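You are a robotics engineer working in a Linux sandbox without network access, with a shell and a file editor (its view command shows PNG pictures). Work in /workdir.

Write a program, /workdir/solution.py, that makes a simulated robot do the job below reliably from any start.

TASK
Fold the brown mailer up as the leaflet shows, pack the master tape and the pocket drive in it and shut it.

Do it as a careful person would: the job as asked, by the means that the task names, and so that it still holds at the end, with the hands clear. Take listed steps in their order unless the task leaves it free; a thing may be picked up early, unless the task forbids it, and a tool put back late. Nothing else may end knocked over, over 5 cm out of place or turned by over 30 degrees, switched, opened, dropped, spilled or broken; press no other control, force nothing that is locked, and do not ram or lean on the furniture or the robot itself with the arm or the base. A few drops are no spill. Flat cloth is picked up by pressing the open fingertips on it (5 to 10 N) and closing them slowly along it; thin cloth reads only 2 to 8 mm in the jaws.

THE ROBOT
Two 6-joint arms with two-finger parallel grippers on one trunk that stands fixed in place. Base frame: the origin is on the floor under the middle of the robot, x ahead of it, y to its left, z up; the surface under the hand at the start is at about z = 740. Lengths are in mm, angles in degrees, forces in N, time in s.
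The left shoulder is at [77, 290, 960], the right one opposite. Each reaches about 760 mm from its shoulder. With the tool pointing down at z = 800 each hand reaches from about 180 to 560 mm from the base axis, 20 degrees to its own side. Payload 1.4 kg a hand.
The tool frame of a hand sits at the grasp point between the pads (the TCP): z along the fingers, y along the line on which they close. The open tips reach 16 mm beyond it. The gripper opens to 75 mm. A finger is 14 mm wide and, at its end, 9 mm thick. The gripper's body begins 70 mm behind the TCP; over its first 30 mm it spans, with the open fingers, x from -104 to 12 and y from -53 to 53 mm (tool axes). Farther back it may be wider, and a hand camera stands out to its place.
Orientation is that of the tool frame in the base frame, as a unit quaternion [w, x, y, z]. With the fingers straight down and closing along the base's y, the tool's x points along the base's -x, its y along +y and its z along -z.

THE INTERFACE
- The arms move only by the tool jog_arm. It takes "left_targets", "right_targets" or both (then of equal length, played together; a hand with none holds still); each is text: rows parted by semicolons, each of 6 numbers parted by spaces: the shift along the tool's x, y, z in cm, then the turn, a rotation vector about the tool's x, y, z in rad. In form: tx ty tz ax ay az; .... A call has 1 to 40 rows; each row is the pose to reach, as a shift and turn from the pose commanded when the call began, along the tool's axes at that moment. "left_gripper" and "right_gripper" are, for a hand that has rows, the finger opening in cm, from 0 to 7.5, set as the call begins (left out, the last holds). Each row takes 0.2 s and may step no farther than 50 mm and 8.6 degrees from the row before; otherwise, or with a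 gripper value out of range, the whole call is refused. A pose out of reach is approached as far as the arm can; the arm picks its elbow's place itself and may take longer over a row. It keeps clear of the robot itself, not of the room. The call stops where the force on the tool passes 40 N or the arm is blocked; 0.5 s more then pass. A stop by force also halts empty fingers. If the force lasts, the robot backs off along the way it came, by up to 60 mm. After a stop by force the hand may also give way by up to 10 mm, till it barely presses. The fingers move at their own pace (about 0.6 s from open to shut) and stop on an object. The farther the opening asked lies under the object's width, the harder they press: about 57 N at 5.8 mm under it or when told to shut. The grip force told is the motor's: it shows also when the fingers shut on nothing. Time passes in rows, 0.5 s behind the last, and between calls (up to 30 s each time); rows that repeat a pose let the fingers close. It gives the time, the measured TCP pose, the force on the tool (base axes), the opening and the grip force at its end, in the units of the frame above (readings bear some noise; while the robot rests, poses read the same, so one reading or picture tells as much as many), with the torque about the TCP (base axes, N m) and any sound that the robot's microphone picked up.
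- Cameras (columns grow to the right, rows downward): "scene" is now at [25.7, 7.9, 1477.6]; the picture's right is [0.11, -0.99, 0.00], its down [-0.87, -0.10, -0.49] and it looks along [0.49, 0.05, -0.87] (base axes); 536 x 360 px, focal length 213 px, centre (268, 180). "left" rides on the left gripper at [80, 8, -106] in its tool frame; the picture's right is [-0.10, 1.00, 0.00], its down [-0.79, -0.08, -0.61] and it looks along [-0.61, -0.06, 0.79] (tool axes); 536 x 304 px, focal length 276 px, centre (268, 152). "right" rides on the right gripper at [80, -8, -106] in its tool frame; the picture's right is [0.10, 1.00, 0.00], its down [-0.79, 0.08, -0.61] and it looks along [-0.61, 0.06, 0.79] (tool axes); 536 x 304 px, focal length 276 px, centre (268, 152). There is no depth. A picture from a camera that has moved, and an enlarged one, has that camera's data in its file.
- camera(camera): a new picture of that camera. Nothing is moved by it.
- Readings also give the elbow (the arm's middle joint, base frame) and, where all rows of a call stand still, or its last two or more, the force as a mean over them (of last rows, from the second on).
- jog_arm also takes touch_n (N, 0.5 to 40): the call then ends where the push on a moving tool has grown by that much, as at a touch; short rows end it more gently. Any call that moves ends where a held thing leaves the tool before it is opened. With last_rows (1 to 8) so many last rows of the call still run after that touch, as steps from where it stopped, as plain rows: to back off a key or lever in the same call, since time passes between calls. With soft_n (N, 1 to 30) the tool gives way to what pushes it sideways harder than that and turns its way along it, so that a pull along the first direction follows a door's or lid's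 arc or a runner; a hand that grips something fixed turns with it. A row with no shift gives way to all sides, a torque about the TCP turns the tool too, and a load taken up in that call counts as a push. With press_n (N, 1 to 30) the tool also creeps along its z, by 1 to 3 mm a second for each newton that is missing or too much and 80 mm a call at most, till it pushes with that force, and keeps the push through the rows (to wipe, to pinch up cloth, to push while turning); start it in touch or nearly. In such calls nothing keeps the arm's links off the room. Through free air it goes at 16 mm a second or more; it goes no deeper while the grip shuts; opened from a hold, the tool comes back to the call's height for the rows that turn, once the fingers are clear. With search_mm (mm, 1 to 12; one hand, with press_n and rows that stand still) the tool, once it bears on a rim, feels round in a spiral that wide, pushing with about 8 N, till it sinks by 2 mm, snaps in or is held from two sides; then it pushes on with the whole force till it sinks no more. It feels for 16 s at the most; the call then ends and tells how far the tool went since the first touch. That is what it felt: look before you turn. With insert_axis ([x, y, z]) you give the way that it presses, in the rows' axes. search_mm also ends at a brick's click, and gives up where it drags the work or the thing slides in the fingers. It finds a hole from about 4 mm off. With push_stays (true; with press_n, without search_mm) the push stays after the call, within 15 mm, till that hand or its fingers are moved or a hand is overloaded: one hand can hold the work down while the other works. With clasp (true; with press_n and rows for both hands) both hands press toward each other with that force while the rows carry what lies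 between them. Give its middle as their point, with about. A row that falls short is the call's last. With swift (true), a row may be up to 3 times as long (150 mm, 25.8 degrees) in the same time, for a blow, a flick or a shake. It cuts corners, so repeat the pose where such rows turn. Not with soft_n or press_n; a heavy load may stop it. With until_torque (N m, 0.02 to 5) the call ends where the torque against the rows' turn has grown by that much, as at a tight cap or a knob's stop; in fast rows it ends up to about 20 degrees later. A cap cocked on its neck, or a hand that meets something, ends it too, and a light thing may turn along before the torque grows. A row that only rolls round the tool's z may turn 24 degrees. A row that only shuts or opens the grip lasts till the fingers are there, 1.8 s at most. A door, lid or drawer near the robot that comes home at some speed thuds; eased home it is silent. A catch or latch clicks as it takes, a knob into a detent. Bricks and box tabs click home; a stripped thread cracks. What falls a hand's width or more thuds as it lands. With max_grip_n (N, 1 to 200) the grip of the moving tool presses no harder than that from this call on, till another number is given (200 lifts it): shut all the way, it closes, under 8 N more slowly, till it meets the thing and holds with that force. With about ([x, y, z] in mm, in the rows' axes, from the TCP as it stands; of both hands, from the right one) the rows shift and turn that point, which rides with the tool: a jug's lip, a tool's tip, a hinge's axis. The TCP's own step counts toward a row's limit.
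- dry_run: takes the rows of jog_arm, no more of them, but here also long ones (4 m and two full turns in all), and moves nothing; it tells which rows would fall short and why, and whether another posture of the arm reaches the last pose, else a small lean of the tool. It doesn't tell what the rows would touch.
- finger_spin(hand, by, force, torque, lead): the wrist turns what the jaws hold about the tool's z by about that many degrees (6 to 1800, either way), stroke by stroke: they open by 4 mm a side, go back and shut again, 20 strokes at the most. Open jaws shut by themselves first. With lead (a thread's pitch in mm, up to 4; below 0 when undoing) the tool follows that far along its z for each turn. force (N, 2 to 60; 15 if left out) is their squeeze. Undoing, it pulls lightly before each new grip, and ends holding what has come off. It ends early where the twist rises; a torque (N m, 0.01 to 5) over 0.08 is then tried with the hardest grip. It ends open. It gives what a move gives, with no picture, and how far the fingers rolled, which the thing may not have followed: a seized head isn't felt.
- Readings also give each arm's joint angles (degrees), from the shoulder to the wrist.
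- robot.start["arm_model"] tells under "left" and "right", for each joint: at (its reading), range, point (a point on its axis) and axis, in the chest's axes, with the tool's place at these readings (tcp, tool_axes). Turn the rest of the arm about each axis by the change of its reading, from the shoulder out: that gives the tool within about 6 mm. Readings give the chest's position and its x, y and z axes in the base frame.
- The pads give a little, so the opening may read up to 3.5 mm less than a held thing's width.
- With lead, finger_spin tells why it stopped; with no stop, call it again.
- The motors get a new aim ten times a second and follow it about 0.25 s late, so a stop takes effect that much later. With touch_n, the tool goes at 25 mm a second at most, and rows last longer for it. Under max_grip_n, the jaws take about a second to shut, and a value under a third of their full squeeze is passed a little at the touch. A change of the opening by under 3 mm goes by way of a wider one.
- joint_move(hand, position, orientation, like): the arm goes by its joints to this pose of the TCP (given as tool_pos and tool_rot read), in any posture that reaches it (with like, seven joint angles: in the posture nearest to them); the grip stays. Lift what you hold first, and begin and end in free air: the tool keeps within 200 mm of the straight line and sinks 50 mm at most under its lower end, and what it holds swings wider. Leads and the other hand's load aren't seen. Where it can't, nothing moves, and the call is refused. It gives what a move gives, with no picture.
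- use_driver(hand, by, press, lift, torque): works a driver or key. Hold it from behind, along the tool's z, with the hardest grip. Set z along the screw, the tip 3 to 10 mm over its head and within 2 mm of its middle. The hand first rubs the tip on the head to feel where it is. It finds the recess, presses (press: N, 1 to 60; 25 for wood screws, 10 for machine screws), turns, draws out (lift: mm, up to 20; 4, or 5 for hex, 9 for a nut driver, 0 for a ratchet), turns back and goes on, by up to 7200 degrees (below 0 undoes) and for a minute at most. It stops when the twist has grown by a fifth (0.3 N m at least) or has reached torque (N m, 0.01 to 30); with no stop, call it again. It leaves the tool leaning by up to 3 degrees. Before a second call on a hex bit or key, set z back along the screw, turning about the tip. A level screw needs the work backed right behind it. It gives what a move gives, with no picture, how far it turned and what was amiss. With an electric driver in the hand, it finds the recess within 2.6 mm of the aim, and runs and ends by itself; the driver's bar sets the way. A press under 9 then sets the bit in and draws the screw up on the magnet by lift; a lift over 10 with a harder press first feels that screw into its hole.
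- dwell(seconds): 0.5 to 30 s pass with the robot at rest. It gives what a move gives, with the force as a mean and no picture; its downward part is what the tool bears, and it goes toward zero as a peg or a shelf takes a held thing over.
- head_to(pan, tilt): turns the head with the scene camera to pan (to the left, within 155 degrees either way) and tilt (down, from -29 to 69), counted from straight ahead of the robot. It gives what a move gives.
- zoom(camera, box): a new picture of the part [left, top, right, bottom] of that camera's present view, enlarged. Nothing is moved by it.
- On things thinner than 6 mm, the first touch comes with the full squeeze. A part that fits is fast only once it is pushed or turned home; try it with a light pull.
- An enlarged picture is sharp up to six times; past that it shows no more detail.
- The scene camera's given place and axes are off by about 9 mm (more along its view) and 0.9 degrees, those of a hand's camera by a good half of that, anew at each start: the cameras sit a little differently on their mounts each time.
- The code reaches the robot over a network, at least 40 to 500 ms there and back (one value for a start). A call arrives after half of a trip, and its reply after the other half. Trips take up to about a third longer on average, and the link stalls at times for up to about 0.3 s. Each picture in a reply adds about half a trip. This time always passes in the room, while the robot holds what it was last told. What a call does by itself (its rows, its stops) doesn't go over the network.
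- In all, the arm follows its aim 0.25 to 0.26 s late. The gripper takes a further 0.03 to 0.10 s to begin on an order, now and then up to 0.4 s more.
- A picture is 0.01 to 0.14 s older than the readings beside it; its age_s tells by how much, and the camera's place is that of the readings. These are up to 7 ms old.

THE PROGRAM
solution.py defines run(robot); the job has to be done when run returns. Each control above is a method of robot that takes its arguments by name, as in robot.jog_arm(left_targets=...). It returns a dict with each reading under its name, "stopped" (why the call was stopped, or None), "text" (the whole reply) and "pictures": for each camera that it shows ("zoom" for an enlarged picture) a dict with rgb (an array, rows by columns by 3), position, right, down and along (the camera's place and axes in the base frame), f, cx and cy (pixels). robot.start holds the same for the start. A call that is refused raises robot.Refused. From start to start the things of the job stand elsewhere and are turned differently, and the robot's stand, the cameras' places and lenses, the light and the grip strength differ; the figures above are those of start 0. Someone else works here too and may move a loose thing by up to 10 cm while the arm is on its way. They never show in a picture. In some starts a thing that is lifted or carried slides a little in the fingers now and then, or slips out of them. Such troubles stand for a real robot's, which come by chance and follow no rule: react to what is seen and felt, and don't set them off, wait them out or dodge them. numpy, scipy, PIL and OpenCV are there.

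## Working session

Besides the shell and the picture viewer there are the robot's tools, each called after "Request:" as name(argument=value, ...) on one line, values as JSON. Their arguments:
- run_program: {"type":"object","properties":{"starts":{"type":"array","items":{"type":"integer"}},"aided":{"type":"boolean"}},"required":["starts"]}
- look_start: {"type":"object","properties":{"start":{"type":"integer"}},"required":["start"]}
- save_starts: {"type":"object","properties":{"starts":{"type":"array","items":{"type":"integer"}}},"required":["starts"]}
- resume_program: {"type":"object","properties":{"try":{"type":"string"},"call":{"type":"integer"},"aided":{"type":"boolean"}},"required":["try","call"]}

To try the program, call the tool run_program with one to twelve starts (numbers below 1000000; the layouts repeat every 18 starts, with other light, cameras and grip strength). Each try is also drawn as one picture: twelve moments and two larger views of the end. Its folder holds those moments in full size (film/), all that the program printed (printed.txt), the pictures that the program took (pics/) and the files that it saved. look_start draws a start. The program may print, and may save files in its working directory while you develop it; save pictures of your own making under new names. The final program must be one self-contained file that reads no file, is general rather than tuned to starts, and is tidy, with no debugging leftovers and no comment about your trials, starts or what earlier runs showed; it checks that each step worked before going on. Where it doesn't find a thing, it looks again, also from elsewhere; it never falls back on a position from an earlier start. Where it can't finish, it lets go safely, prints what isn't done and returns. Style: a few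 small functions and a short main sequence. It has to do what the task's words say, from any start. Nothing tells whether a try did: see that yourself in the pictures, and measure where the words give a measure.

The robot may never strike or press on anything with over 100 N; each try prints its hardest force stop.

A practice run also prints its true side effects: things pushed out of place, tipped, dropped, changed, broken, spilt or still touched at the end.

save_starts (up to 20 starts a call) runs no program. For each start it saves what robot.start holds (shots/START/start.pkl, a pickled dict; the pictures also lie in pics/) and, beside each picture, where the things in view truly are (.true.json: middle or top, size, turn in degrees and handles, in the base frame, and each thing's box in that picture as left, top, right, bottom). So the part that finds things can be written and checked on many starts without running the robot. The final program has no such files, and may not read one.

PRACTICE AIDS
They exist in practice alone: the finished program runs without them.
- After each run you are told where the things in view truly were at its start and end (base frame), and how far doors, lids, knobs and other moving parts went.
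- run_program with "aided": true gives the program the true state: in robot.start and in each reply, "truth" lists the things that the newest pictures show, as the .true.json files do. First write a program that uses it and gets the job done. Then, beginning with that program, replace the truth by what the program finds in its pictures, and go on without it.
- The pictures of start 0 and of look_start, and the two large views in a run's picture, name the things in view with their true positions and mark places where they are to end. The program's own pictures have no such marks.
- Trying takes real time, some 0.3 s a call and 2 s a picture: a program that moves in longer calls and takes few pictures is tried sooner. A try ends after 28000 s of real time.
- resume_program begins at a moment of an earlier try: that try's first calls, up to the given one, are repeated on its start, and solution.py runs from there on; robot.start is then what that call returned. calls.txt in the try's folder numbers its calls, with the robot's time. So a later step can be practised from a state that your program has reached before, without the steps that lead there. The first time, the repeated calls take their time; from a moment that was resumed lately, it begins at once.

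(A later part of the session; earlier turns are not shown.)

```bash
cd /workdir; cat src/m_job.py src/o_things.py
```

```text
SHOULDER_PLATE = vec(20, 0, 850) + CUBE * (160, 400, 3)
HEAD_POSES = (0, 62), (0, 60), (8, 56), (-8, 66)


class Job:
    """The robot, and what it knows of the mailer."""

    def __init__(self, robot):
        self.robot = robot
        self.hands = Hands(robot)
        self.box = Frame((380, 0, 740), turn(Z, -90))
        self.angle = dict.fromkeys(list(PANELS)[1:], 0.)
        self.items = {}  # the frame under the middle of each item
        self.table = None
        self.gripping = set()  # the hands that grip the mailer
        self.scene = None  # the latest whole picture of the scene camera
        self.scene_mount = Frame()  # from where that camera is told to sit to where it does
        self.views = {side: [] for side in NAME}  # the hands' views of the flat blank

    def go(self, side, *way, **options):
        return self.hands.move({side: way}, self.box, **options)

    def both(self, ways, **options):
        return self.hands.move(ways, self.box, **options)

    def now(self, side):
        return self.box.inverse() @ self.hands.arm[side].true_pose()

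    def scene_picture(self, around=None):
        """A picture of the whole scene, or one enlarged to show these points."""
        if around is None:
            picture = self.scene = Picture(self.hands.note(self.robot.camera(camera='scene'))['pictures']['scene'])
        else:
            pixels, size = self.scene.project(self.scene.camera.inverse()(around)), vec(536, 360)
            half = size * np.clip(((pixels.max(axis=0) - pixels.min(axis=0)) / size).max(), 1 / 6, 1) / 2
            middle = np.clip((pixels.max(axis=0) + pixels.min(axis=0)) / 2, half, size - half)
            reply = self.robot.zoom(camera='scene', box=np.r_[middle - half, middle + half].tolist())
            picture = Picture(self.hands.note(reply)['pictures']['zoom'])
        picture.camera = picture.camera @ self.scene_mount
        picture.block([SHOULDER_PLATE, *self.hands.arm[1].parts(), *self.hands.arm[-1].parts()])
        return picture

    def hand_picture(self, side):
        arm = self.hands.arm[side]
        picture = Picture(self.hands.note(self.robot.camera(camera=arm.name))['pictures'][arm.name])
        picture.camera = arm.true_pose() @ arm.pose.inverse() @ picture.camera @ arm.mount
        picture.block(arm.fingers() + self.hands.arm[-side].parts())
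        return picture

    def panels(self, box=None, angle=None):
        return [(box or self.box) @ frame for frame in panel_frames(angle or self.angle).values()]

    def close_up(self, margin=25, changes=({},)):
        """An enlarged picture of the mailer, wide enough for it with each of these changes of its angles."""
        points = np.concatenate([self.box(corners({**self.angle, **change})) for change in changes])
        return self.scene_picture((points[:, None] + CUBE * (margin, margin, 0)).reshape(-1, 3))


def shifted(box, values):
    """The mailer's frame after a slide and a turn on the table."""
    return box @ Frame((values[0], values[1], 0), turn(Z, values[2]))


def look_for_blank(job):
    """Finds the flat blank anywhere on the table, and gives the close-up of it."""
    job.box = find_blank(job.scene_picture(), job.box.p[2])
    picture = job.close_up()
    values, edges = fit(picture, lambda v: picture.seen(job.panels(shifted(job.box, v))), np.zeros(3), vec(20, 20, 5), (14, 8, 4, 2))
    job.box = shifted(job.box, values)
    if (edges.weight > .25).mean() < .4:
        raise Failed('the flat mailer is not to be seen')
    return picture


VIEWS = [((40, -20, 130), 15, 0, 0), ((20, 0, 80), 35, 0, 0), ((40, -20, 90), 25, 0, 75), ((70, -60, 90), 0, 25, 30), ((90, -70, 80), 0, -12, -15)]


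def view_blank(job, side):
    """Notes where a hand's camera truly is, by its picture of the flat blank."""
    arm, picture = job.hands.arm[side], job.hand_picture(side)
    frames = picture.seen(job.panels())
    try:
        values = vec(0, 0, 0, *aim_camera(picture, frames))
        values, edges = fit(picture, lambda v: [nudge(v) @ f for f in frames], values, vec(15, 15, 15, 5, 5, 5), (20, 14, 10, 6, 3, 2))
    except Failed:
        return
    told = arm.true_pose().inverse() @ picture.camera @ arm.mount.inverse()
    found = (edges.weight > .25)
    say('view', side, len(found), found.mean().round(2), values)
    if found.sum() > 70 and found.mean() > .55:
        job.views[side].append((picture, arm.q - FLEX * arm.trail(), told, job.box.inverse() @ picture.camera @ nudge(values).inverse()))


def calibrate(job):
    """Finds the errors of both arms' joints and of all three cameras' mounts from the views of the blank."""
    apex = vec(4.7, 39.9, 0) * [(1, 1, 1), (1, -1, 1)]
    tips = {}
    for side, views in job.views.items():
        if len(views) < 3:
            raise Failed('the %s hand does not see the mailer' % NAME[side])
        picture, _, told, _ = views[0]
        tips[side] = find_fingertips([view[0] for view in views], picture.project(told.inverse()(apex)))

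    def misses(values):
        box, rows = shifted(Frame(values[3] * Z) @ job.box, values), []
        for side, own in zip(NAME, values[4:].reshape(2, -1)):
            offset, mount, shift = np.split(own, (6, 12))
            for picture, q, told, seen in job.views[side]:
                hand_by_eye = box @ seen @ (told @ nudge(mount)).inverse()
                gap = (Frame(shift) @ job.hands.arm[side].links(q + np.radians(offset))[0]).inverse() @ hand_by_eye
                rows += [gap.p, 3 * np.degrees(rotvec(gap.R))]
            rows += list(2 * (picture.project((told @ nudge(mount)).inverse()(apex)) - tips[side]))
        return np.concatenate(rows)

    values, spread = np.zeros(34), np.r_[15, 15, 1.5, 2, [.6, .5, .6, 3, 2, 2, 4, 4, 6, .35, .35, .35, 12, 12, 5] * 2]
    for tolerance in (30, 8, 3):
        values = adjust(misses, values, spread, tolerance, .6)
    say('calibrated', values, 'rms', np.sqrt(np.mean(misses(values) ** 2)).round(2))
    for side, own in zip(NAME, values[4:].reshape(2, -1)):
        arm = job.hands.arm[side]
        arm.offset, arm.mount, arm.shift = np.radians(own[:6]), nudge(own[6:12]), own[12:]
        arm.aim = arm.true_pose()
    return shifted(Frame(values[3] * Z) @ job.box, values)


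def learn_errors(job):
    """Shows the flat blank to both hands' cameras, and sets the arms and the scene camera right by it."""
    before = job.box
    stand = Frame(np.clip(job.box(MIDDLE), (320, -60, 0), (400, 110, 2000)), turn(Z, -90))
    job.views = {side: [] for side in NAME}
    for side in NAME:
        for point, *stance in VIEWS:
            job.hands.move({side: [at(vec(*point) * (side, 1, 1), hand(side, *stance))] * 3}, stand, speed=200, grip=75)
            view_blank(job, side)
        make_way(job, side)
    make_way(job, *NAME, high=True)
    picture = look_for_blank(job)
    if before.gap(job.box)[0] > 3:
        raise Failed('the flat mailer does not lie still')
    frames, true_box = picture.seen(job.panels()), calibrate(job)
    edges = Edges(picture, frames)
    edges.match(frames, 2)
    job.box = true_box
    frames = picture.seen(job.panels())
    values = np.zeros(6)
    for tolerance in (30, 5, 1):
        values = adjust(lambda v: edges.misses([nudge(v) @ f for f in frames]), values, vec(7, 7, 10, .7, .7, .7), tolerance)
    job.scene_mount = job.scene_mount @ nudge(values).inverse()
    say('scene', values)


def round_lid(job, side, goal):
    """The way to a pose: over the top, if the lid stands in between."""
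    now = job.now(side)
    between = job.angle['back wall'] > 30 and min(now.p[1], goal.p[1]) < 0 and max(now.p[1], goal.p[1]) > 90 and min(now.p[2], goal.p[2]) < 240
    return [at((*pose.p[:2], 245), pose.R) for pose in (now, goal) if between] + [at(goal.p, goal.R)]


def make_way(job, *sides, high=False):
    """Takes hands out of the scene camera's sight of the mailer, or high up, of the whole table."""
    stand = job.box.inverse() @ Frame((380, 0, job.box.p[2]), turn(Z, -90))
    goals = {side: Frame((side * 275, -30, 330), hand(side, 0, 50, 15)) if high else Frame((side * 270, -70, 190), hand(side, 20, 0, 30)) for side in sides}
    job.both({side: round_lid(job, side, stand @ goal) for side, goal in goals.items()}, speed=220)
    job.hands.recover()


def survey(job):
    """Finds the blank, learns the errors of the arms and cameras, and maps the table."""
    for pan, tilt in HEAD_POSES:
        job.hands.note(job.robot.head_to(pan=pan, tilt=tilt))
        try:
            make_way(job, *NAME, high=True)
            look_for_blank(job)
            make_way(job, *NAME)
            learn_errors(job)
            job.table = Table(job.scene_picture(), job.box)
            return
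        except Failed as failure:
            report(job, 'FAILED %s' % failure)
            trouble = failure
    raise trouble


def family(names):
    """The numbers of these panels and of all that hang on them."""
    names = set(names)
    for name, panel in PANELS.items():
        if panel[0] in names:
            names.add(name)
    return [i for i, name in enumerate(PANELS) if name in names]


def search_place(job, picture, unsure, reach):
    """Slides and turns the model on the table till the panels whose angles are known lie on the picture."""
    slides = np.mgrid[-reach:reach + 1:4, -reach:reach + 1:4].reshape(2, -1).T
    best = (-1,)
    for yaw in np.arange(-(reach // 8), reach // 8 + 1) * 3:
        frames = [picture.seen(job.panels(shifted(job.box, (*slide, yaw)))) for slide in ((0, 0), (1, 0), (0, 1))]
        edges = Edges(picture, frames[0])
        edges.keep(~np.isin(edges.panel, family(unsure)))
        drift = np.stack([edges.pixels(f) - edges.pixels(frames[0]) for f in frames[1:]], axis=1)
        score = edges.score(frames[0], slides @ drift, 2.5).sum(axis=0)
        best = max(best, (score.max(), *slides[score.argmax()], yaw))
    job.box = shifted(job.box, best[1:])


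def search_angle(job, picture, name, angles, unsure):
    """Tries the angles for one crease and keeps the one that suits the picture best."""
    names = name, name.replace('wall top', 'inner wall')  # the creases on both sides of a wall's narrow top bend together

    def merit(angle):
        frames = picture.seen(job.panels(angle={**job.angle, **dict.fromkeys(names, angle)}))
        edges = Edges(picture, frames)
        edges.keep(~np.isin(edges.panel, family(unsure)))
        return (edges.score(frames, np.linspace(-2, 2, 3)[:, None] * edges.normal[:, None], 1.2).max(axis=1) - .5).sum()
    job.angle.update(dict.fromkeys(names, max(angles, key=merit)))


def look(job, unsure=None):
    """Measures the mailer's place and all its angles. Unsure gives a range for those that may have changed much."""
    unsure, known, results = unsure or {}, (job.box, job.angle), []
    for reach in 24, 112:
        picture = job.close_up(reach + 20, [{name: ends[i] for name, ends in unsure.items()} for i in (0, 1)])
        job.angle = dict(job.angle)
        try:
            results.append((measure(job, picture, unsure, reach), job.box, job.angle))
            job.fit = results[-1][0]; looked(job, picture)
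        finally:
            job.box, job.angle = known
        if results[-1][0] > .7:
            break
    share, box, angle = max(results, key=lambda result: result[0])
    if share < .55:
        raise Failed('the mailer is not to be made out')
    job.box, job.angle = box, angle


def look_well(job, unsure=None):
    """Looks at the mailer; if need be again, with the hands high up and the head turned."""
    for pan, tilt in HEAD_POSES[1:]:
        with suppress(Failed):
            return look(job, unsure)
        make_way(job, *NAME, high=True)
        job.hands.note(job.robot.head_to(pan=pan, tilt=tilt))
        job.scene_picture()
    look(job, unsure)


def measure(job, picture, unsure, reach):
    """Fits the model to a picture, and gives the share of its edges that are found."""
    search_place(job, picture, unsure, reach)
    for i, (name, (low, high)) in enumerate(unsure.items()):
        search_angle(job, picture, name, np.arange(low, high + 1, 2 if name == 'back wall' else 4), list(unsure)[i + 1:])
    names, start = list(job.angle), vec(*job.angle.values())

    def frames_for(values):
        return picture.seen(job.panels(shifted(job.box, values), dict(zip(names, start + values[3:]))))
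    spread = np.r_[4, 4, 2, np.where(np.abs(start) > 3, 5., 1.5)]
    values, edges = fit(picture, frames_for, np.zeros(len(spread)), spread, (8, 5, 3))
    job.box, job.angle = shifted(job.box, values), dict(zip(names, start + values[3:]))
    return (edges.weight > .25).mean()


HAND_VIEWS = [at((260, -90, 190), hand(1, 0, -25)), at((315, 10, 190), hand(1, 0, 0, 90)), at((240, 30, 190), hand(1, 0, 0, 90))]


def item_views(job):
    """Pictures of the table: first the scene camera's, then the right hand's from several places."""
    make_way(job, 1, high=True)
    yield job.scene_picture(vec(450, -130, job.box.p[2]) + CUBE * (260, 380, 0))
    for view in HAND_VIEWS:
        job.hands.move({1: [view]}, Frame((380, 0, job.box.p[2]), turn(Z, -90)), speed=220, grip=0)
        yield job.hand_picture(1)


def see_items(job, names):
    """Finds items anywhere on the table."""
    best = dict.fromkeys(names, (0, None))
    for picture in item_views(job):
        job.table.crop(picture)
        for name in names:
            if best[name][0] < .55:
                best[name] = max(best[name], find_item(picture, name, vec(450, -130, job.box.p[2]), 380), key=lambda found: found[0])
                saw(job, picture, name, *best[name])
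        if min(score for score, _ in best.values()) >= .55:
            break
    make_way(job, 1)
    for name, (score, item) in best.items():
        if score < .3:
            raise Failed('the %s is not to be seen' % name)
        job.items[name] = item
        job.table.forget(item.p, 85)


def from_shoulder(job, points):
    return np.asarray(points)[..., :2] - job.hands.arm[1].points[0, :2]


def from_walls(job, points):
    """How far points of the table lie from all card that stands up."""
    card = corners(job.angle)
    return np.linalg.norm((job.box(card[card[:, 2] > 30]) - points[..., None, :])[..., :2], axis=-1).min(axis=-1, initial=1000)


def reaching(job, point):
    """How the right hand stands to press on a point: it leans toward its shoulder when far, away from it when near, and away from upright card."""
    x, y = from_shoulder(job, point)
    near = np.interp(np.hypot(x, y), [150, 290, 400, 650], [-25, 0, 0, 48])
    out = np.interp(from_walls(job, point), [110, 190], [28, -15])
    return turn(vec(y, -x, 0) / np.hypot(x, y), near) @ turn(Z, -90) @ hand(1, out, 0, 90)


def slide_item(job, name, goal):
    """Presses shut fingers on an item and slides it over the table."""
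    start = job.items[name](ITEMS[name] * Z)
    path = np.linspace(start, (*goal[:2], start[2]), 12)
    R, heading = reaching(job, start), (path[-1] - start) / (np.linalg.norm(path[-1] - start) + 1)
    job.hands.move({1: [at(start + 70 * Z - 30 * R[:, 2], R), at(start + 30 * Z, R)]}, speed=220, grip=0)
    job.hands.move({1: [at(start - 2 * Z, R, -force * Z) for force in (0, 1, 2, 4, 7, 7)]}, speed=50)
    if job.hands.arm[1].true_pose().p[2] < start[2] - 11:
        raise Failed('the fingers missed the ' + name)
    job.hands.move({1: [at(point, reaching(job, point), 7 * (SLIDING * heading - Z)) for point in path]}, speed=110)
    report(job, 'slid ' + name, '', 1)


def from_card(job, points):
    card = job.box(EDGE_POINT[CUT])[:, :2]
    return np.where(panel_at(job.box.inverse()(points)) < 0, np.linalg.norm(points[:, None, :2] - card, axis=2).min(axis=1), 0)


def room(job, points):
    """How far an item at these points would lie outside the space in which the blank is turned and folded."""
    across, along, _ = tray_place(job, 1, 1).inverse()(points).T
    turning = np.linalg.norm((points - blank_place(job)(MIDDLE))[:, :2], axis=1) - 275
    return np.min([turning, np.maximum(np.abs(along + 20) - 95, across - 365), from_card(job, points) - 65], axis=0)


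def free_spots(job, name, lack):
    """Spots to slide an item to, the best first: where nothing is lacking, well on the table, in easy reach and clear of the other item."""
    points, start = job.table.points[::2, ::2].reshape(-1, 3), job.items[name].p
    points = points[job.table.inside(points) > 40]
    reach = np.linalg.norm(from_shoulder(job, points), axis=1)
    cost = 20 * (np.maximum(lack(points), 0) + np.maximum(65 - job.table.inside(points), 0) + np.maximum(65 - job.table.clear(points), 0))
    cost += 2 * np.maximum(np.abs(reach - 335) - 90, 0) + .3 * np.linalg.norm(points - start, axis=1)
    for other in job.items.keys() - {name}:
        gaps = np.linalg.norm(np.linspace(start, points, 12) - job.items[other].p, axis=2)
        cost += 20 * np.maximum(125 - gaps[-1], 0) + 4 * np.maximum(95 - gaps.min(axis=0), 0)
    return points[cost.argsort()]


def clear_space(job):
    """Slides the items out of the way of the folding. The left hand holds the blank down if one lies on it."""
    def in_the_way():
        see_items(job, ITEMS)
        spare = {name: room(job, item.p[None])[0] for name, item in job.items.items()}
        return sorted((name for name in ITEMS if spare[name] < -12), key=spare.get)
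    for _ in range(7):
        names = in_the_way()
        if not names:
            return
        try:
            if from_card(job, job.items[names[-1]].p[None])[0] < 50:
                spot, R = press_spots(job.box, job.box)[-1]
                hold(job, -1, spot[:2], R, -12 * Z)
            slide_item(job, names[-1], free_spots(job, names[-1], lambda points: 10 - room(job, points))[0])
        except Failed as trouble:
            report(job, 'FAILED %s' % trouble, '', 1, -1)
        withdraw(job)
        look_well(job)
    raise Failed('could not slide the %s out of the way' % ' and the '.join(names))


def grasp_stance(job, item, margin=0):
    """How the right hand can stand to grip an item across its width, clear of the mailer and the room's walls, or None."""
    arm = job.hands.arm[1]
    if item.p[0] > 280 + margin and from_walls(job, item.p) > 135 + margin:
        for out in 0, -12, 12:
            for grasp in sorted((item, item @ Frame(R=turn(Z, 180))), key=lambda grasp: grasp.gap(job.box)[1]):
                q, miss = arm.solve(grasp @ Frame((15, 0, 60), hand(1, out, 0, 90)), arm.q)
                pose, joints, axes = arm.links(q)
                outermost = np.r_[pose([(-110, 55, -90), (-110, -55, -90), (100, 0, -128)]), joints[3] + np.outer((70, -70), axes[3])]
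                spare = np.degrees(np.minimum(q - arm.limits[0], arm.limits[1] - q)).min()
                if miss < 1 and spare > 6 + margin / 3 and job.table.clear(outermost).min() > 10 + margin:
                    return grasp, hand(1, out, 0, 90)
    return None


def handy_spot(job, name):
    """The spot to slide an item to so that the hand can grip it."""
    spots = free_spots(job, name, lambda points: np.maximum(155 - from_walls(job, points), np.linalg.norm(points - job.box((300, 0, 0)), axis=1) / 10))
    return next((spot for spot in spots[:240:3] if grasp_stance(job, Frame(spot, job.items[name].R), 18)), spots[0])


def holds(job, name):
    if abs(job.hands.arm[1].opening - ITEMS[name][1]) > 6:
        raise Failed('the %s is not in the fingers' % name)


def pick_up(job, name, grasp, R):
    """Checks an item's place with the hand's camera, and grips it. Gives the pose of the grip."""
    job.hands.move({1: [at((15, 0, 110), R), at((15, 0, 60), R)]}, grasp, speed=220, grip=75)
    picture = job.hand_picture(1)
    score, item = find_item(picture, name, grasp.p, 40)
    saw(job, picture, name, score, item)
    twist = wrap(2 * (item.yaw - grasp.yaw)) / 2
    if score < .5 or abs(twist) > 15:
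        raise Failed('the %s has been moved' % name)
    grasp = Frame(item.p, turn(Z, twist) @ grasp.R)
    job.hands.move({1: [at(32 * Z, R), at(-3 * Z, R), at(-3 * Z, R, -4 * Z)]}, grasp, speed=60)
    report(job, 'table', '', 1)
    height = job.now(1).p[2] + 7  # the fingertips have felt where the table is
    job.hands.move({1: [at(height * Z, R)]}, grasp)
    job.hands.grip(1, 0)
    report(job, 'gripped', '', 1)
    return grasp @ Frame(height * Z, R)


def lay_in(job, name, level):
    """Carries an item, as low as the wall allows, to the middle of the mailer and lays it down at this height."""
    R, pose = turn(X, 7) @ hand(1, 5, 0, 90), job.now(1)
    holds(job, name)
    way = [at((x, pose.p[1], 40), pose.R) for x in (pose.p[0], max(pose.p[0], 270))] + [at((270, -25, 42), R), at((175, -25, 45), R)]
    job.go(1, *way, at((165, -28, 92), R), at((0, -20, 90), R), at((0, -4, 75), R), speed=130)
    holds(job, name)
    job.go(1, at((0, 4, level + 11), R), speed=60)
    report(job, 'lowered', 'l fw', 1)
    job.hands.grip(1, ITEMS[name][1] + 6)
    job.go(1, at((0, -4, level + 70), R), at((0, -25, 120), R), speed=100)


def fetch(job, name, level):
    """Packs an item, or first slides it to where the hand can grip it."""
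    see_items(job, [name])
    stance = grasp_stance(job, job.items[name])
    if stance is None:
        return slide_item(job, name, handy_spot(job, name))
    picked = pick_up(job, name, *stance)
    try:
        lay_in(job, name, level)
    except Failed:
        job.hands.move({1: [at(100 * Z, picked.R), at(2 * Z, picked.R)]}, Frame(picked.p), speed=130)
        job.hands.grip(1, 75)
        raise


def is_packed(job, name, level):
    picture = job.close_up()
    score, item = find_item(picture, name, job.box(level * Z), 40)
    saw(job, picture, name, score, item)
    return score > .35 and (np.abs(job.box.inverse()(item.p)[:2]) < (40, 28)).all()


def pack(job):
    """Packs first the item that is the handier, and the other on top of it."""
    place_tray(job, 1)
    see_items(job, ITEMS)
    level = 3
    for name in sorted(ITEMS, key=lambda name: grasp_stance(job, job.items[name]) is None):
        attempt(job, 'pack the ' + name, lambda job: fetch(job, name, level), lambda: is_packed(job, name, level), tries=8)
        del job.items[name]
        level += ITEMS[name][2]
```

```bash
cd /workdir; cat src/b_model.py src/c_see.py src/d_table.py
```

```text
def flip(points, sx=1, sy=1):
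    return [(x * sx, y * sy) for x, y in points]


def whole(half):
    return half + flip(half, -1)[::-1]


def blank():
    """Each panel of the mailer: its parent, a point of its crease, the crease's axis and its flat outline."""
    ear = [(80, 55), (123, 55), (127, 59), (127, 94), (102, 109), (80, 110.4)]
    wing = [(72, 115), (79, 116), (90, 120.5), (99, 126.5), (107, 134), (116, 145), (124, 157), (124, 187.5), (72, 205.5)]
    notch = [(11 * cos(a), 11 * sin(a) - 112.3) for a in (0, 30, 60, 90)]
    panels = {'floor': (None, (0, 0), X, whole([(80, -51.5), (83.3, -51.5), (83.3, 51.5), (80, 51.5)])),
              'front wall': ('floor', (0, -51.5), -X, whole([(80, -51.5), (80, -112.3)] + notch)),
              'back wall': ('floor', (0, 51.5), X, whole([(80, 51.5), (80, 112.3)])),
              'lid': ('back wall', (0, 112.3), X, whole([(72, 112.3), (72, 212.3)])),
              'tuck flap': ('lid', (0, 212.3), X, whole([(67.5, 212.3), (67.5, 251), (65.5, 259), (60, 265), (52, 267)]))}
    for side, name in NAME.items():
        for part, parent, outline in (
                ('front ear', 'front wall', flip(ear, 1, -1)), ('back ear', 'back wall', ear), ('lid wing', 'lid', wing),
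                ('outer wall', 'floor', [(83.3, -51.5), (89, -53), (144.3, -53), (144.3, 53), (89, 53), (83.3, 51.5)]),
                ('wall top', name + ' outer wall', [(144.3, -49), (151.1, -49), (151.1, 49), (144.3, 49)]),
                ('inner wall', name + ' wall top', [(151.1, -49), (209.5, -45.5), (209.5, 45.5), (151.1, 49)])):
            panels[name + ' ' + part] = (parent, (side * outline[0][0], 0), -side * Y, flip(outline, side))
    return panels


PANELS = blank()
SLOTS = [flip([(74, -11), (78.5, -11), (78.5, 11), (74, 11)], side) for side in NAME]
GRID = vec(220, 120)  # the flat blank is drawn in half millimetres from this far left and in front of the origin


def draw_blank():
    labels = np.full((800, 880), -1, np.int16)
    for label, outline in [*enumerate(p[3] for p in PANELS.values()), *((-1, slot) for slot in SLOTS)]:
        cv2.fillPoly(labels, [np.int32((outline + GRID) * 32)], label, shift=4)
    return labels


LABELS = draw_blank()


def panel_at(flat):
    """The number of the panel at each point of the flat blank, or -1."""
    u, v = np.clip(np.nan_to_num((flat[..., :2] + GRID) * 2 + .5), 0, (879, 799)).astype(int).T
    return LABELS[v, u].T


def along_outline(outline, step):
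    """Points along an outline, with their outward normals."""
    outline = np.array(outline, float)
    outline = outline if cv2.contourArea(np.float32(outline), True) > 0 else outline[::-1]
    for a, b in zip(outline, np.roll(outline, -1, axis=0)):
        length = np.linalg.norm(b - a)
        count = round(length / step)
        for i in range(count):
            yield vec(*(a + (b - a) * (i + .5) / count), 0), vec(b[1] - a[1], a[0] - b[0], 0) / length


def panel_edges():
    """Points round the panels: their panels, places, outward normals and the panels beyond them (-1 at a cut edge)."""
    edges = [(i, p, n, panel_at(p + 1.2 * n)) for i, panel in enumerate(PANELS.values()) for p, n in along_outline(panel[3], 4)]
    edges += [(0, p, -n, -1) for slot in SLOTS for p, n in along_outline(slot, 2.2)]
    return [np.array(column) for column in zip(*edges)]


EDGE_PANEL, EDGE_POINT, EDGE_NORMAL, EDGE_BEYOND = panel_edges()
CUT = EDGE_BEYOND < 0


def panel_frames(angle):
    """For each panel, the frame that takes its flat middle plane to its place in the folded mailer."""
    frames = {None: Frame(1.5 * Z)}
    for name, (parent, point, axis, _) in PANELS.items():
        R, point = turn(axis, angle.get(name, 0)), vec(*point, 0)
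        frames[name] = frames[parent] @ Frame(point - R @ point, R)
    return {name: frames[name] for name in PANELS}


def corners(angle):
    return np.concatenate([frame(np.insert(PANELS[name][3], 2, 0, axis=1)) for name, frame in panel_frames(angle).items()])


def hidden(points, eye, frames):
    """Which of the points a panel hides from the eye."""
    behind = np.zeros(len(points), bool)
    for label, frame in enumerate(frames):
        start, end = frame.inverse()(eye), frame.inverse()(points)
        for height in (-1.2, 1.2):
            share = (start[2] - height) / (start[2] - end[:, 2] + 1e-9)
            behind |= (share > 0) & (share < 1) & (panel_at(start + share[:, None] * (end - start)) == label) \
                & ((1 - share) * np.linalg.norm(end - start, axis=1) > 1.5)
    return behind


class Picture:
    """A camera's picture and the camera's place as it is told."""

    def __init__(self, data):
        self.rgb = np.float32(data['rgb'])
        axes = np.array([data['right'], data['down'], data['along']], float).T
        self.camera = Frame(data['position'], Rotation.from_matrix(axes).as_matrix())
        self.f, self.centre = data['f'], vec(data['cx'], data['cy']) - .5
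        self.free = np.ones(self.rgb.shape[:2], np.float32)  # 0 where the robot is in the way
        self.slopes = {}
        self.brown = np.log((self.rgb[..., 0] + 10) / (self.rgb[..., 2] + 10))  # low on the table, highest on upright card
        self.light = np.log(self.rgb.mean(axis=2) + 10)

    def project(self, points):
        """The pixels of points that are given in the camera's frame."""
        return self.centre + self.f * points[..., :2] / np.maximum(points[..., 2:], 10)

    def seen(self, frames):
        return [self.camera.inverse() @ frame for frame in frames]

    def block(self, hulls):
        """Marks what lies behind these parts of the robot as hidden."""
        for points in map(self.camera.inverse(), hulls):
            if points[:, 2].min() > 15:
                cv2.fillConvexPoly(self.free, cv2.convexHull(np.int32(self.project(points))), 0)

    def on_plane(self, pixels, height):
        """Where the rays through these pixels meet a level plane."""
        rays = np.insert((pixels - self.centre) / self.f, 2, 1, axis=-1) @ self.camera.R.T
        return self.camera.p + rays * (height - self.camera.p[2]) / rays[..., 2:]

    def contrast(self, pixels, normals, blur):
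        """How strongly the card's brown, or else its brightness, falls off at the pixels, along the normals."""
        if blur not in self.slopes:
            smooth = cv2.GaussianBlur(np.dstack([self.brown, .3 * self.light]), (0, 0), blur)
            self.slopes[blur] = [cv2.Sobel(smooth, -1, *order) * self.free[..., None] * blur / 3.2 for order in ((1, 0), (0, 1))]
        dx, dy = (sample(slope, pixels) for slope in self.slopes[blur])
        across, along = -dx * normals[..., :1] - dy * normals[..., 1:], dx * normals[..., 1:] - dy * normals[..., :1]
        return np.tanh(np.maximum(across - .7 * np.abs(along), 0).max(axis=-1) / .25)


def sample(image, pixels):
    flat = np.float32(pixels).reshape(len(pixels), -1, 2)
    return cv2.remap(image, flat, None, cv2.INTER_LINEAR).reshape(pixels.shape[:-1] + image.shape[2:])


def nudge(values):
    """The frame for a shift in mm and a turn in degrees."""
    return Frame(values[:3], turn(np.radians(values[3:6])))


class Edges:
    """The points on the mailer's edges that a camera should see. The frames take the panels into the camera's frame."""

    def __init__(self, picture, frames):
        self.picture = picture
        eyes = np.array([frame.inverse().p for frame in frames])[EDGE_PANEL] - EDGE_POINT
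        face, rim = 1.5 * np.sign(eyes[:, 2:]) * Z, CUT & ((eyes * EDGE_NORMAL).sum(axis=1) > 0)
        self.panel, self.point = EDGE_PANEL, EDGE_POINT + np.where(rim[:, None], -face, face)
        points = self.place(frames)
        pixels = picture.project(points)
        along, out = (picture.project(self.place(frames, step)) - pixels for step in (np.cross(EDGE_NORMAL, Z), EDGE_NORMAL))
        self.normal = along[:, ::-1] * (1, -1) / (np.linalg.norm(along, axis=1)[:, None] + 1e-9)
        self.normal *= np.sign((self.normal * out).sum(axis=1))[:, None]
        axes = np.array([picture.camera.R @ frame.R[:, 2] for frame in frames])
        own, other = axes[EDGE_PANEL], axes[EDGE_BEYOND]
        outline = (other * (points @ picture.camera.R.T)).sum(axis=1) * face[:, 2] > 0
        crease = ((own * other).sum(axis=1) < .8) & (outline | (np.abs(own[:, 2]) < np.abs(other[:, 2]) - .3))
        self.keep((CUT | crease) & (points[:, 2] > 40) & (sample(picture.free, pixels) > .5) & ~hidden(points, np.zeros(3), frames)
                  & (np.linalg.norm(along, axis=1) * points[:, 2] > .35 * picture.f))

    def keep(self, chosen):
        self.panel, self.point, self.normal = self.panel[chosen], self.point[chosen], self.normal[chosen]

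    def place(self, frames, step=0):
        R, p = np.array([f.R for f in frames]), np.array([f.p for f in frames])
        return np.einsum('nij,nj->ni', R[self.panel], self.point + step) + p[self.panel]

    def pixels(self, frames):
        return self.picture.project(self.place(frames))

    def score(self, frames, shifts, blur):
        """For each point and each shift of it in the picture, how well it lies on an edge."""
        return self.picture.contrast(self.pixels(frames)[:, None] + shifts, self.normal[:, None], blur)

    def match(self, frames, reach):
        """Looks for the edges in the picture, across their run."""
        steps = np.linspace(-reach, reach, 49)
        score = self.score(frames, steps[:, None] * self.normal[:, None], max(.8, reach / 8))
        best = (score * (1 - .4 * (steps / reach) ** 2)).argmax(axis=1)
        self.found = self.pixels(frames) + steps[best, None] * self.normal
        self.weight = score[np.arange(len(best)), best] * (np.abs(steps[best]) < reach)

    def misses(self, frames):
        return ((self.pixels(frames) - self.found) * self.normal).sum(axis=1) * self.weight


def adjust(misses, values, spread, tolerance, trust=None):
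    """Robust least squares, where each value is thought to lie within its spread of zero."""
    for _ in range(5):
        miss = misses(values)
        J = np.array([(misses(values + step) - miss) / .01 for step in np.eye(len(values)) * .01]).T
        weight = .3 / (1 + (miss / tolerance) ** 2) ** 2 / (trust or tolerance) ** 2
        values = values - np.linalg.solve(J.T * weight @ J + np.diag(spread ** -2.), J.T * weight @ miss + values / spread ** 2)
    return values


def fit(picture, frames_for, values, spread, reaches):
    """Changes the values till the model lies on the picture's edges. Gives them, and the edges."""
    for reach in reaches:
        edges = Edges(picture, frames_for(values))
        if len(edges.panel) < 20:
            raise Failed('the mailer is out of sight')
        edges.match(frames_for(values), reach)
        values = adjust(lambda v: edges.misses(frames_for(v)), values, spread, reach / 3)
    return values, edges


def aim_camera(picture, frames, reach=44):
    """The turn of the camera, in degrees, that roughly lays the model on the picture."""
    shifts = np.mgrid[-reach:reach + 1:2, -reach:reach + 1:2].reshape(2, -1).T
    best = (-1, None)
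    for roll in range(-6, 7, 2):
        rolled = [Frame(R=turn(Z, roll)) @ frame for frame in frames]
        score = Edges(picture, rolled).score(rolled, shifts, 3).sum(axis=0)
        u, v = np.degrees(shifts[score.argmax()] / picture.f) * .85
        best = max(best, (score.max(), (-v, u, roll)))
    return best[1]


def find_blank(picture, table):
    """The frame of the flat blank, from a search of the whole table."""
    grid = np.mgrid[50:800:4, -450:550:4].transpose(1, 2, 0)
    pixels = picture.project(picture.camera.inverse()(np.insert(grid, 2, table + 3, axis=2)))
    smooth = cv2.GaussianBlur(sample(picture.brown, pixels), (0, 0), 1.2)
    free = cv2.erode(sample(picture.free, pixels), np.ones((5, 5)))
    slope = np.array([cv2.Sobel(smooth, -1, *order) * free for order in ((0, 1), (1, 0))])
    slope /= np.linalg.norm(slope, axis=0) + .2
    best = (-np.inf,)
    for yaw in range(0, 360, 3):
        kernel = np.zeros((2, 141, 141), np.float32)
        rows, columns, _ = np.int32(EDGE_POINT[CUT] @ turn(Z, yaw).T / 4 + 70.5).T
        for axis in (0, 1):
            np.add.at(kernel[axis], (rows, columns), -EDGE_NORMAL[CUT] @ turn(Z, yaw)[axis])
        score = sum(cv2.filter2D(slope[axis], -1, kernel[axis], borderType=cv2.BORDER_CONSTANT) for axis in (0, 1))
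        best = max(best, (score.max(), *grid.reshape(-1, 2)[score.argmax()], yaw))
    return Frame((*best[1:3], table), turn(Z, best[3]))


def find_fingertips(pictures, guesses):
    """The pixels of the fingertips: the top of what is dark in all the pictures, near each guess."""
    bright = np.max([p.rgb.sum(axis=2) / np.median(p.rgb.sum(axis=2)) for p in pictures], axis=0)
    tips = []
    for u, v in np.int32(guesses) - 28:
        window = cv2.resize(bright[v:v + 56, u:u + 56], None, fx=4, fy=4)
        rows, columns = np.nonzero(window < np.percentile(window, (3, 70)).mean())
        tips.append((u + (columns[rows <= rows.min() + 6].mean() + .5) / 4 - .5, v + rows.min() / 4 - .5))
    return np.array(tips)


ITEMS = {'master tape': vec(80, 58, 17), 'pocket drive': vec(88, 46, 16)}
LOOKS = {'master tape': ((165, 45, 35), (0, -8), (39, 20)), 'pocket drive': ((52, 80, 130), (10, 0), (26, 12))}
GREY, CREAM = (100, 93, 82), (195, 168, 140)  # the table and the labels; LOOKS gives each body's colour and its label's middle and half size
CELL = 5  # of the table's map
SQUARE = vec(1, 1, 1, -1, -1, -1, -1, 1).reshape(4, 2)


def shades(rgb):
    """How far colours are redder than any brown, like the tape, and bluer than grey, like the drive, and how bright they are."""
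    red, green, blue = np.log(np.float32(rgb) + 10).transpose(2, 0, 1)
    return np.dstack([np.maximum(red - 2 * green + blue - .05, 0), np.maximum(blue - red, 0), green * .7])


def from_above(picture, image, middle, reach, step):
    """A view of a level square from above: its points, and the image at them."""
    points = middle + np.insert(np.mgrid[-reach:reach + 1:step, -reach:reach + 1:step], 2, 0, axis=0).T
    return points, sample(image, picture.project(picture.camera.inverse()(points)))


def item_pattern(name, yaw, foot, labelled):
    """An item as it looks from above, a pixel to the mm. Its lower face shows beside its top, shifted by foot."""
    colour, middle, half = LOOKS[name]
    image, R = np.full((116, 116, 3), GREY, np.uint8), turn(Z, yaw)[:2, :2].T
    top = SQUARE * (ITEMS[name][:2] / 2 - 1) @ R + 57.5
    cv2.fillConvexPoly(image, cv2.convexHull(np.int32(np.r_[top, top + foot] * 16)), colour, shift=4)
    if labelled:
        cv2.fillConvexPoly(image, np.int32(((SQUARE * half + middle) @ R + 57.5) * 16), CREAM, shift=4)
    return image


def match_item(picture, name, middle, reach, step, yaws, labelled):
    """How well an item's top fits at the best place within reach of a point, that place and its yaw."""
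    size, eye = 116 // step, picture.camera.p - middle
    image = np.dstack([cv2.GaussianBlur(picture.rgb, (0, 0), .4 * step * picture.f / np.linalg.norm(eye)), picture.free])
    points, view = from_above(picture, image, middle, reach + 58, step)
    view, seen = shades(view[..., :3]), view[..., 3] > .5
    view[~seen] = np.median(view[seen], axis=0) if seen.any() else 0
    disc = np.float32(np.hypot(*np.mgrid[:size, :size] - (size - 1) / 2) < size / 2)[..., None]

    def total(image, kernel):
        return cv2.matchTemplate(image, kernel, cv2.TM_CCORR)
    variance = total((view ** 2).sum(axis=2), disc) - sum(total(view[..., i], disc) ** 2 for i in range(3)) / disc.sum()
    coloured = np.clip(total(np.float32(view[..., list(ITEMS).index(name)] > .1), disc) * step ** 2 / 400, .2, 1)
    best = (-1,)
    for yaw in yaws:
        pattern = shades(cv2.resize(item_pattern(name, yaw, eye[:2] / eye[2] * ITEMS[name][2], labelled), (size, size), interpolation=cv2.INTER_AREA))
        pattern = (pattern - (pattern * disc).sum(axis=(0, 1)) / disc.sum()) * disc
        power = (pattern ** 2).sum()
        score = coloured * total(view, pattern) / np.sqrt(power * np.maximum(variance, power / 4))
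        row, column = np.unravel_index(score.argmax(), score.shape)
        best = max(best, (score.max(), *points[row, column] + vec(1, 1, 0) * (size - 1) * step / 2, yaw))
    return best[0], vec(*best[1:4]), best[4]


def find_item(picture, name, near, reach):
    """How well an item fits within reach of a point under it, whichever face is up, and the frame under its middle."""
    best = (-1, None)
    for labelled, trust in (True, 1), (False, .8):
        if best[0] < .6:
            _, top, yaw = match_item(picture, name, near + ITEMS[name] * Z, reach, 4, range(0, 360, 10), labelled)
            score, top, yaw = match_item(picture, name, top, 6, 1, yaw + np.arange(-12, 13, 1.5), labelled)
            if trust * score > best[0]:
                best = trust * score, Frame(top - ITEMS[name] * Z, turn(Z, yaw))
    return best


def depth(mask):
    """How far each cell of a map lies inside a region; below zero outside it."""
    inside, outside = (cv2.distanceTransform(np.uint8(cells), cv2.DIST_L2, 5) for cells in (mask, ~mask))
    return CELL * (inside - outside)


class Table:
    """A map of the table. It is the even grey surface round the flat blank."""

    def __init__(self, picture, blank):
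        layers = np.dstack([picture.brown, picture.light, picture.free])
        self.points, view = from_above(picture, layers, vec(450, 0, blank.p[2]), 700, CELL)
        brown, light = (cv2.GaussianBlur(view[..., i], (0, 0), 1) for i in (0, 1))
        seen, from_card = depth(view[..., 2] > .5) > 15, -depth(panel_at(blank.inverse()(self.points)) >= 0)
        even = seen & (np.hypot(*np.gradient(light)) < .04) & (from_card > 10)
        rim = even & (from_card < 50)
        even &= brown < np.median(brown[rim]) + .2
        patches = cv2.connectedComponents(cv2.morphologyEx(np.uint8(even), cv2.MORPH_OPEN, np.ones((3, 3))))[1]
        bare = np.isin(patches, patches[rim & (patches > 0) & (np.abs(light - np.median(light[rim])) < .3)])
        top = cv2.fillConvexPoly(np.zeros(bare.shape, np.uint8), cv2.convexHull(cv2.findNonZero(np.uint8(bare | (from_card < 0)))), 1) > 0
        self.edge = depth(top) + CELL
        self.taken = (depth(~top | seen & ~bare & (from_card > 25)) > CELL) & (np.linalg.norm(self.points[..., :2], axis=2) > 480)

    def forget(self, point, radius):
        self.taken &= np.linalg.norm((self.points - point)[..., :2], axis=2) > radius

    def read(self, layer, points):
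        return sample(layer, (points - self.points[0, 0])[..., :2] / CELL)

    def inside(self, points):
        """How far points lie inside the table's edges."""
        return self.read(self.edge, points)

    def clear(self, points):
        """How far points lie from the walls and from what stands at the back of the table."""
        return self.read(-depth(self.taken), points)

    def crop(self, picture):
        """Marks all but the table as hidden in a picture. The table may go on under the robot's shoulders."""
        points = picture.on_plane(np.indices(picture.free.shape[::-1]).T, self.points[0, 0, 2] + 10)
        picture.free *= self.inside(np.maximum(points, (250, -np.inf, 0))) > -12
```

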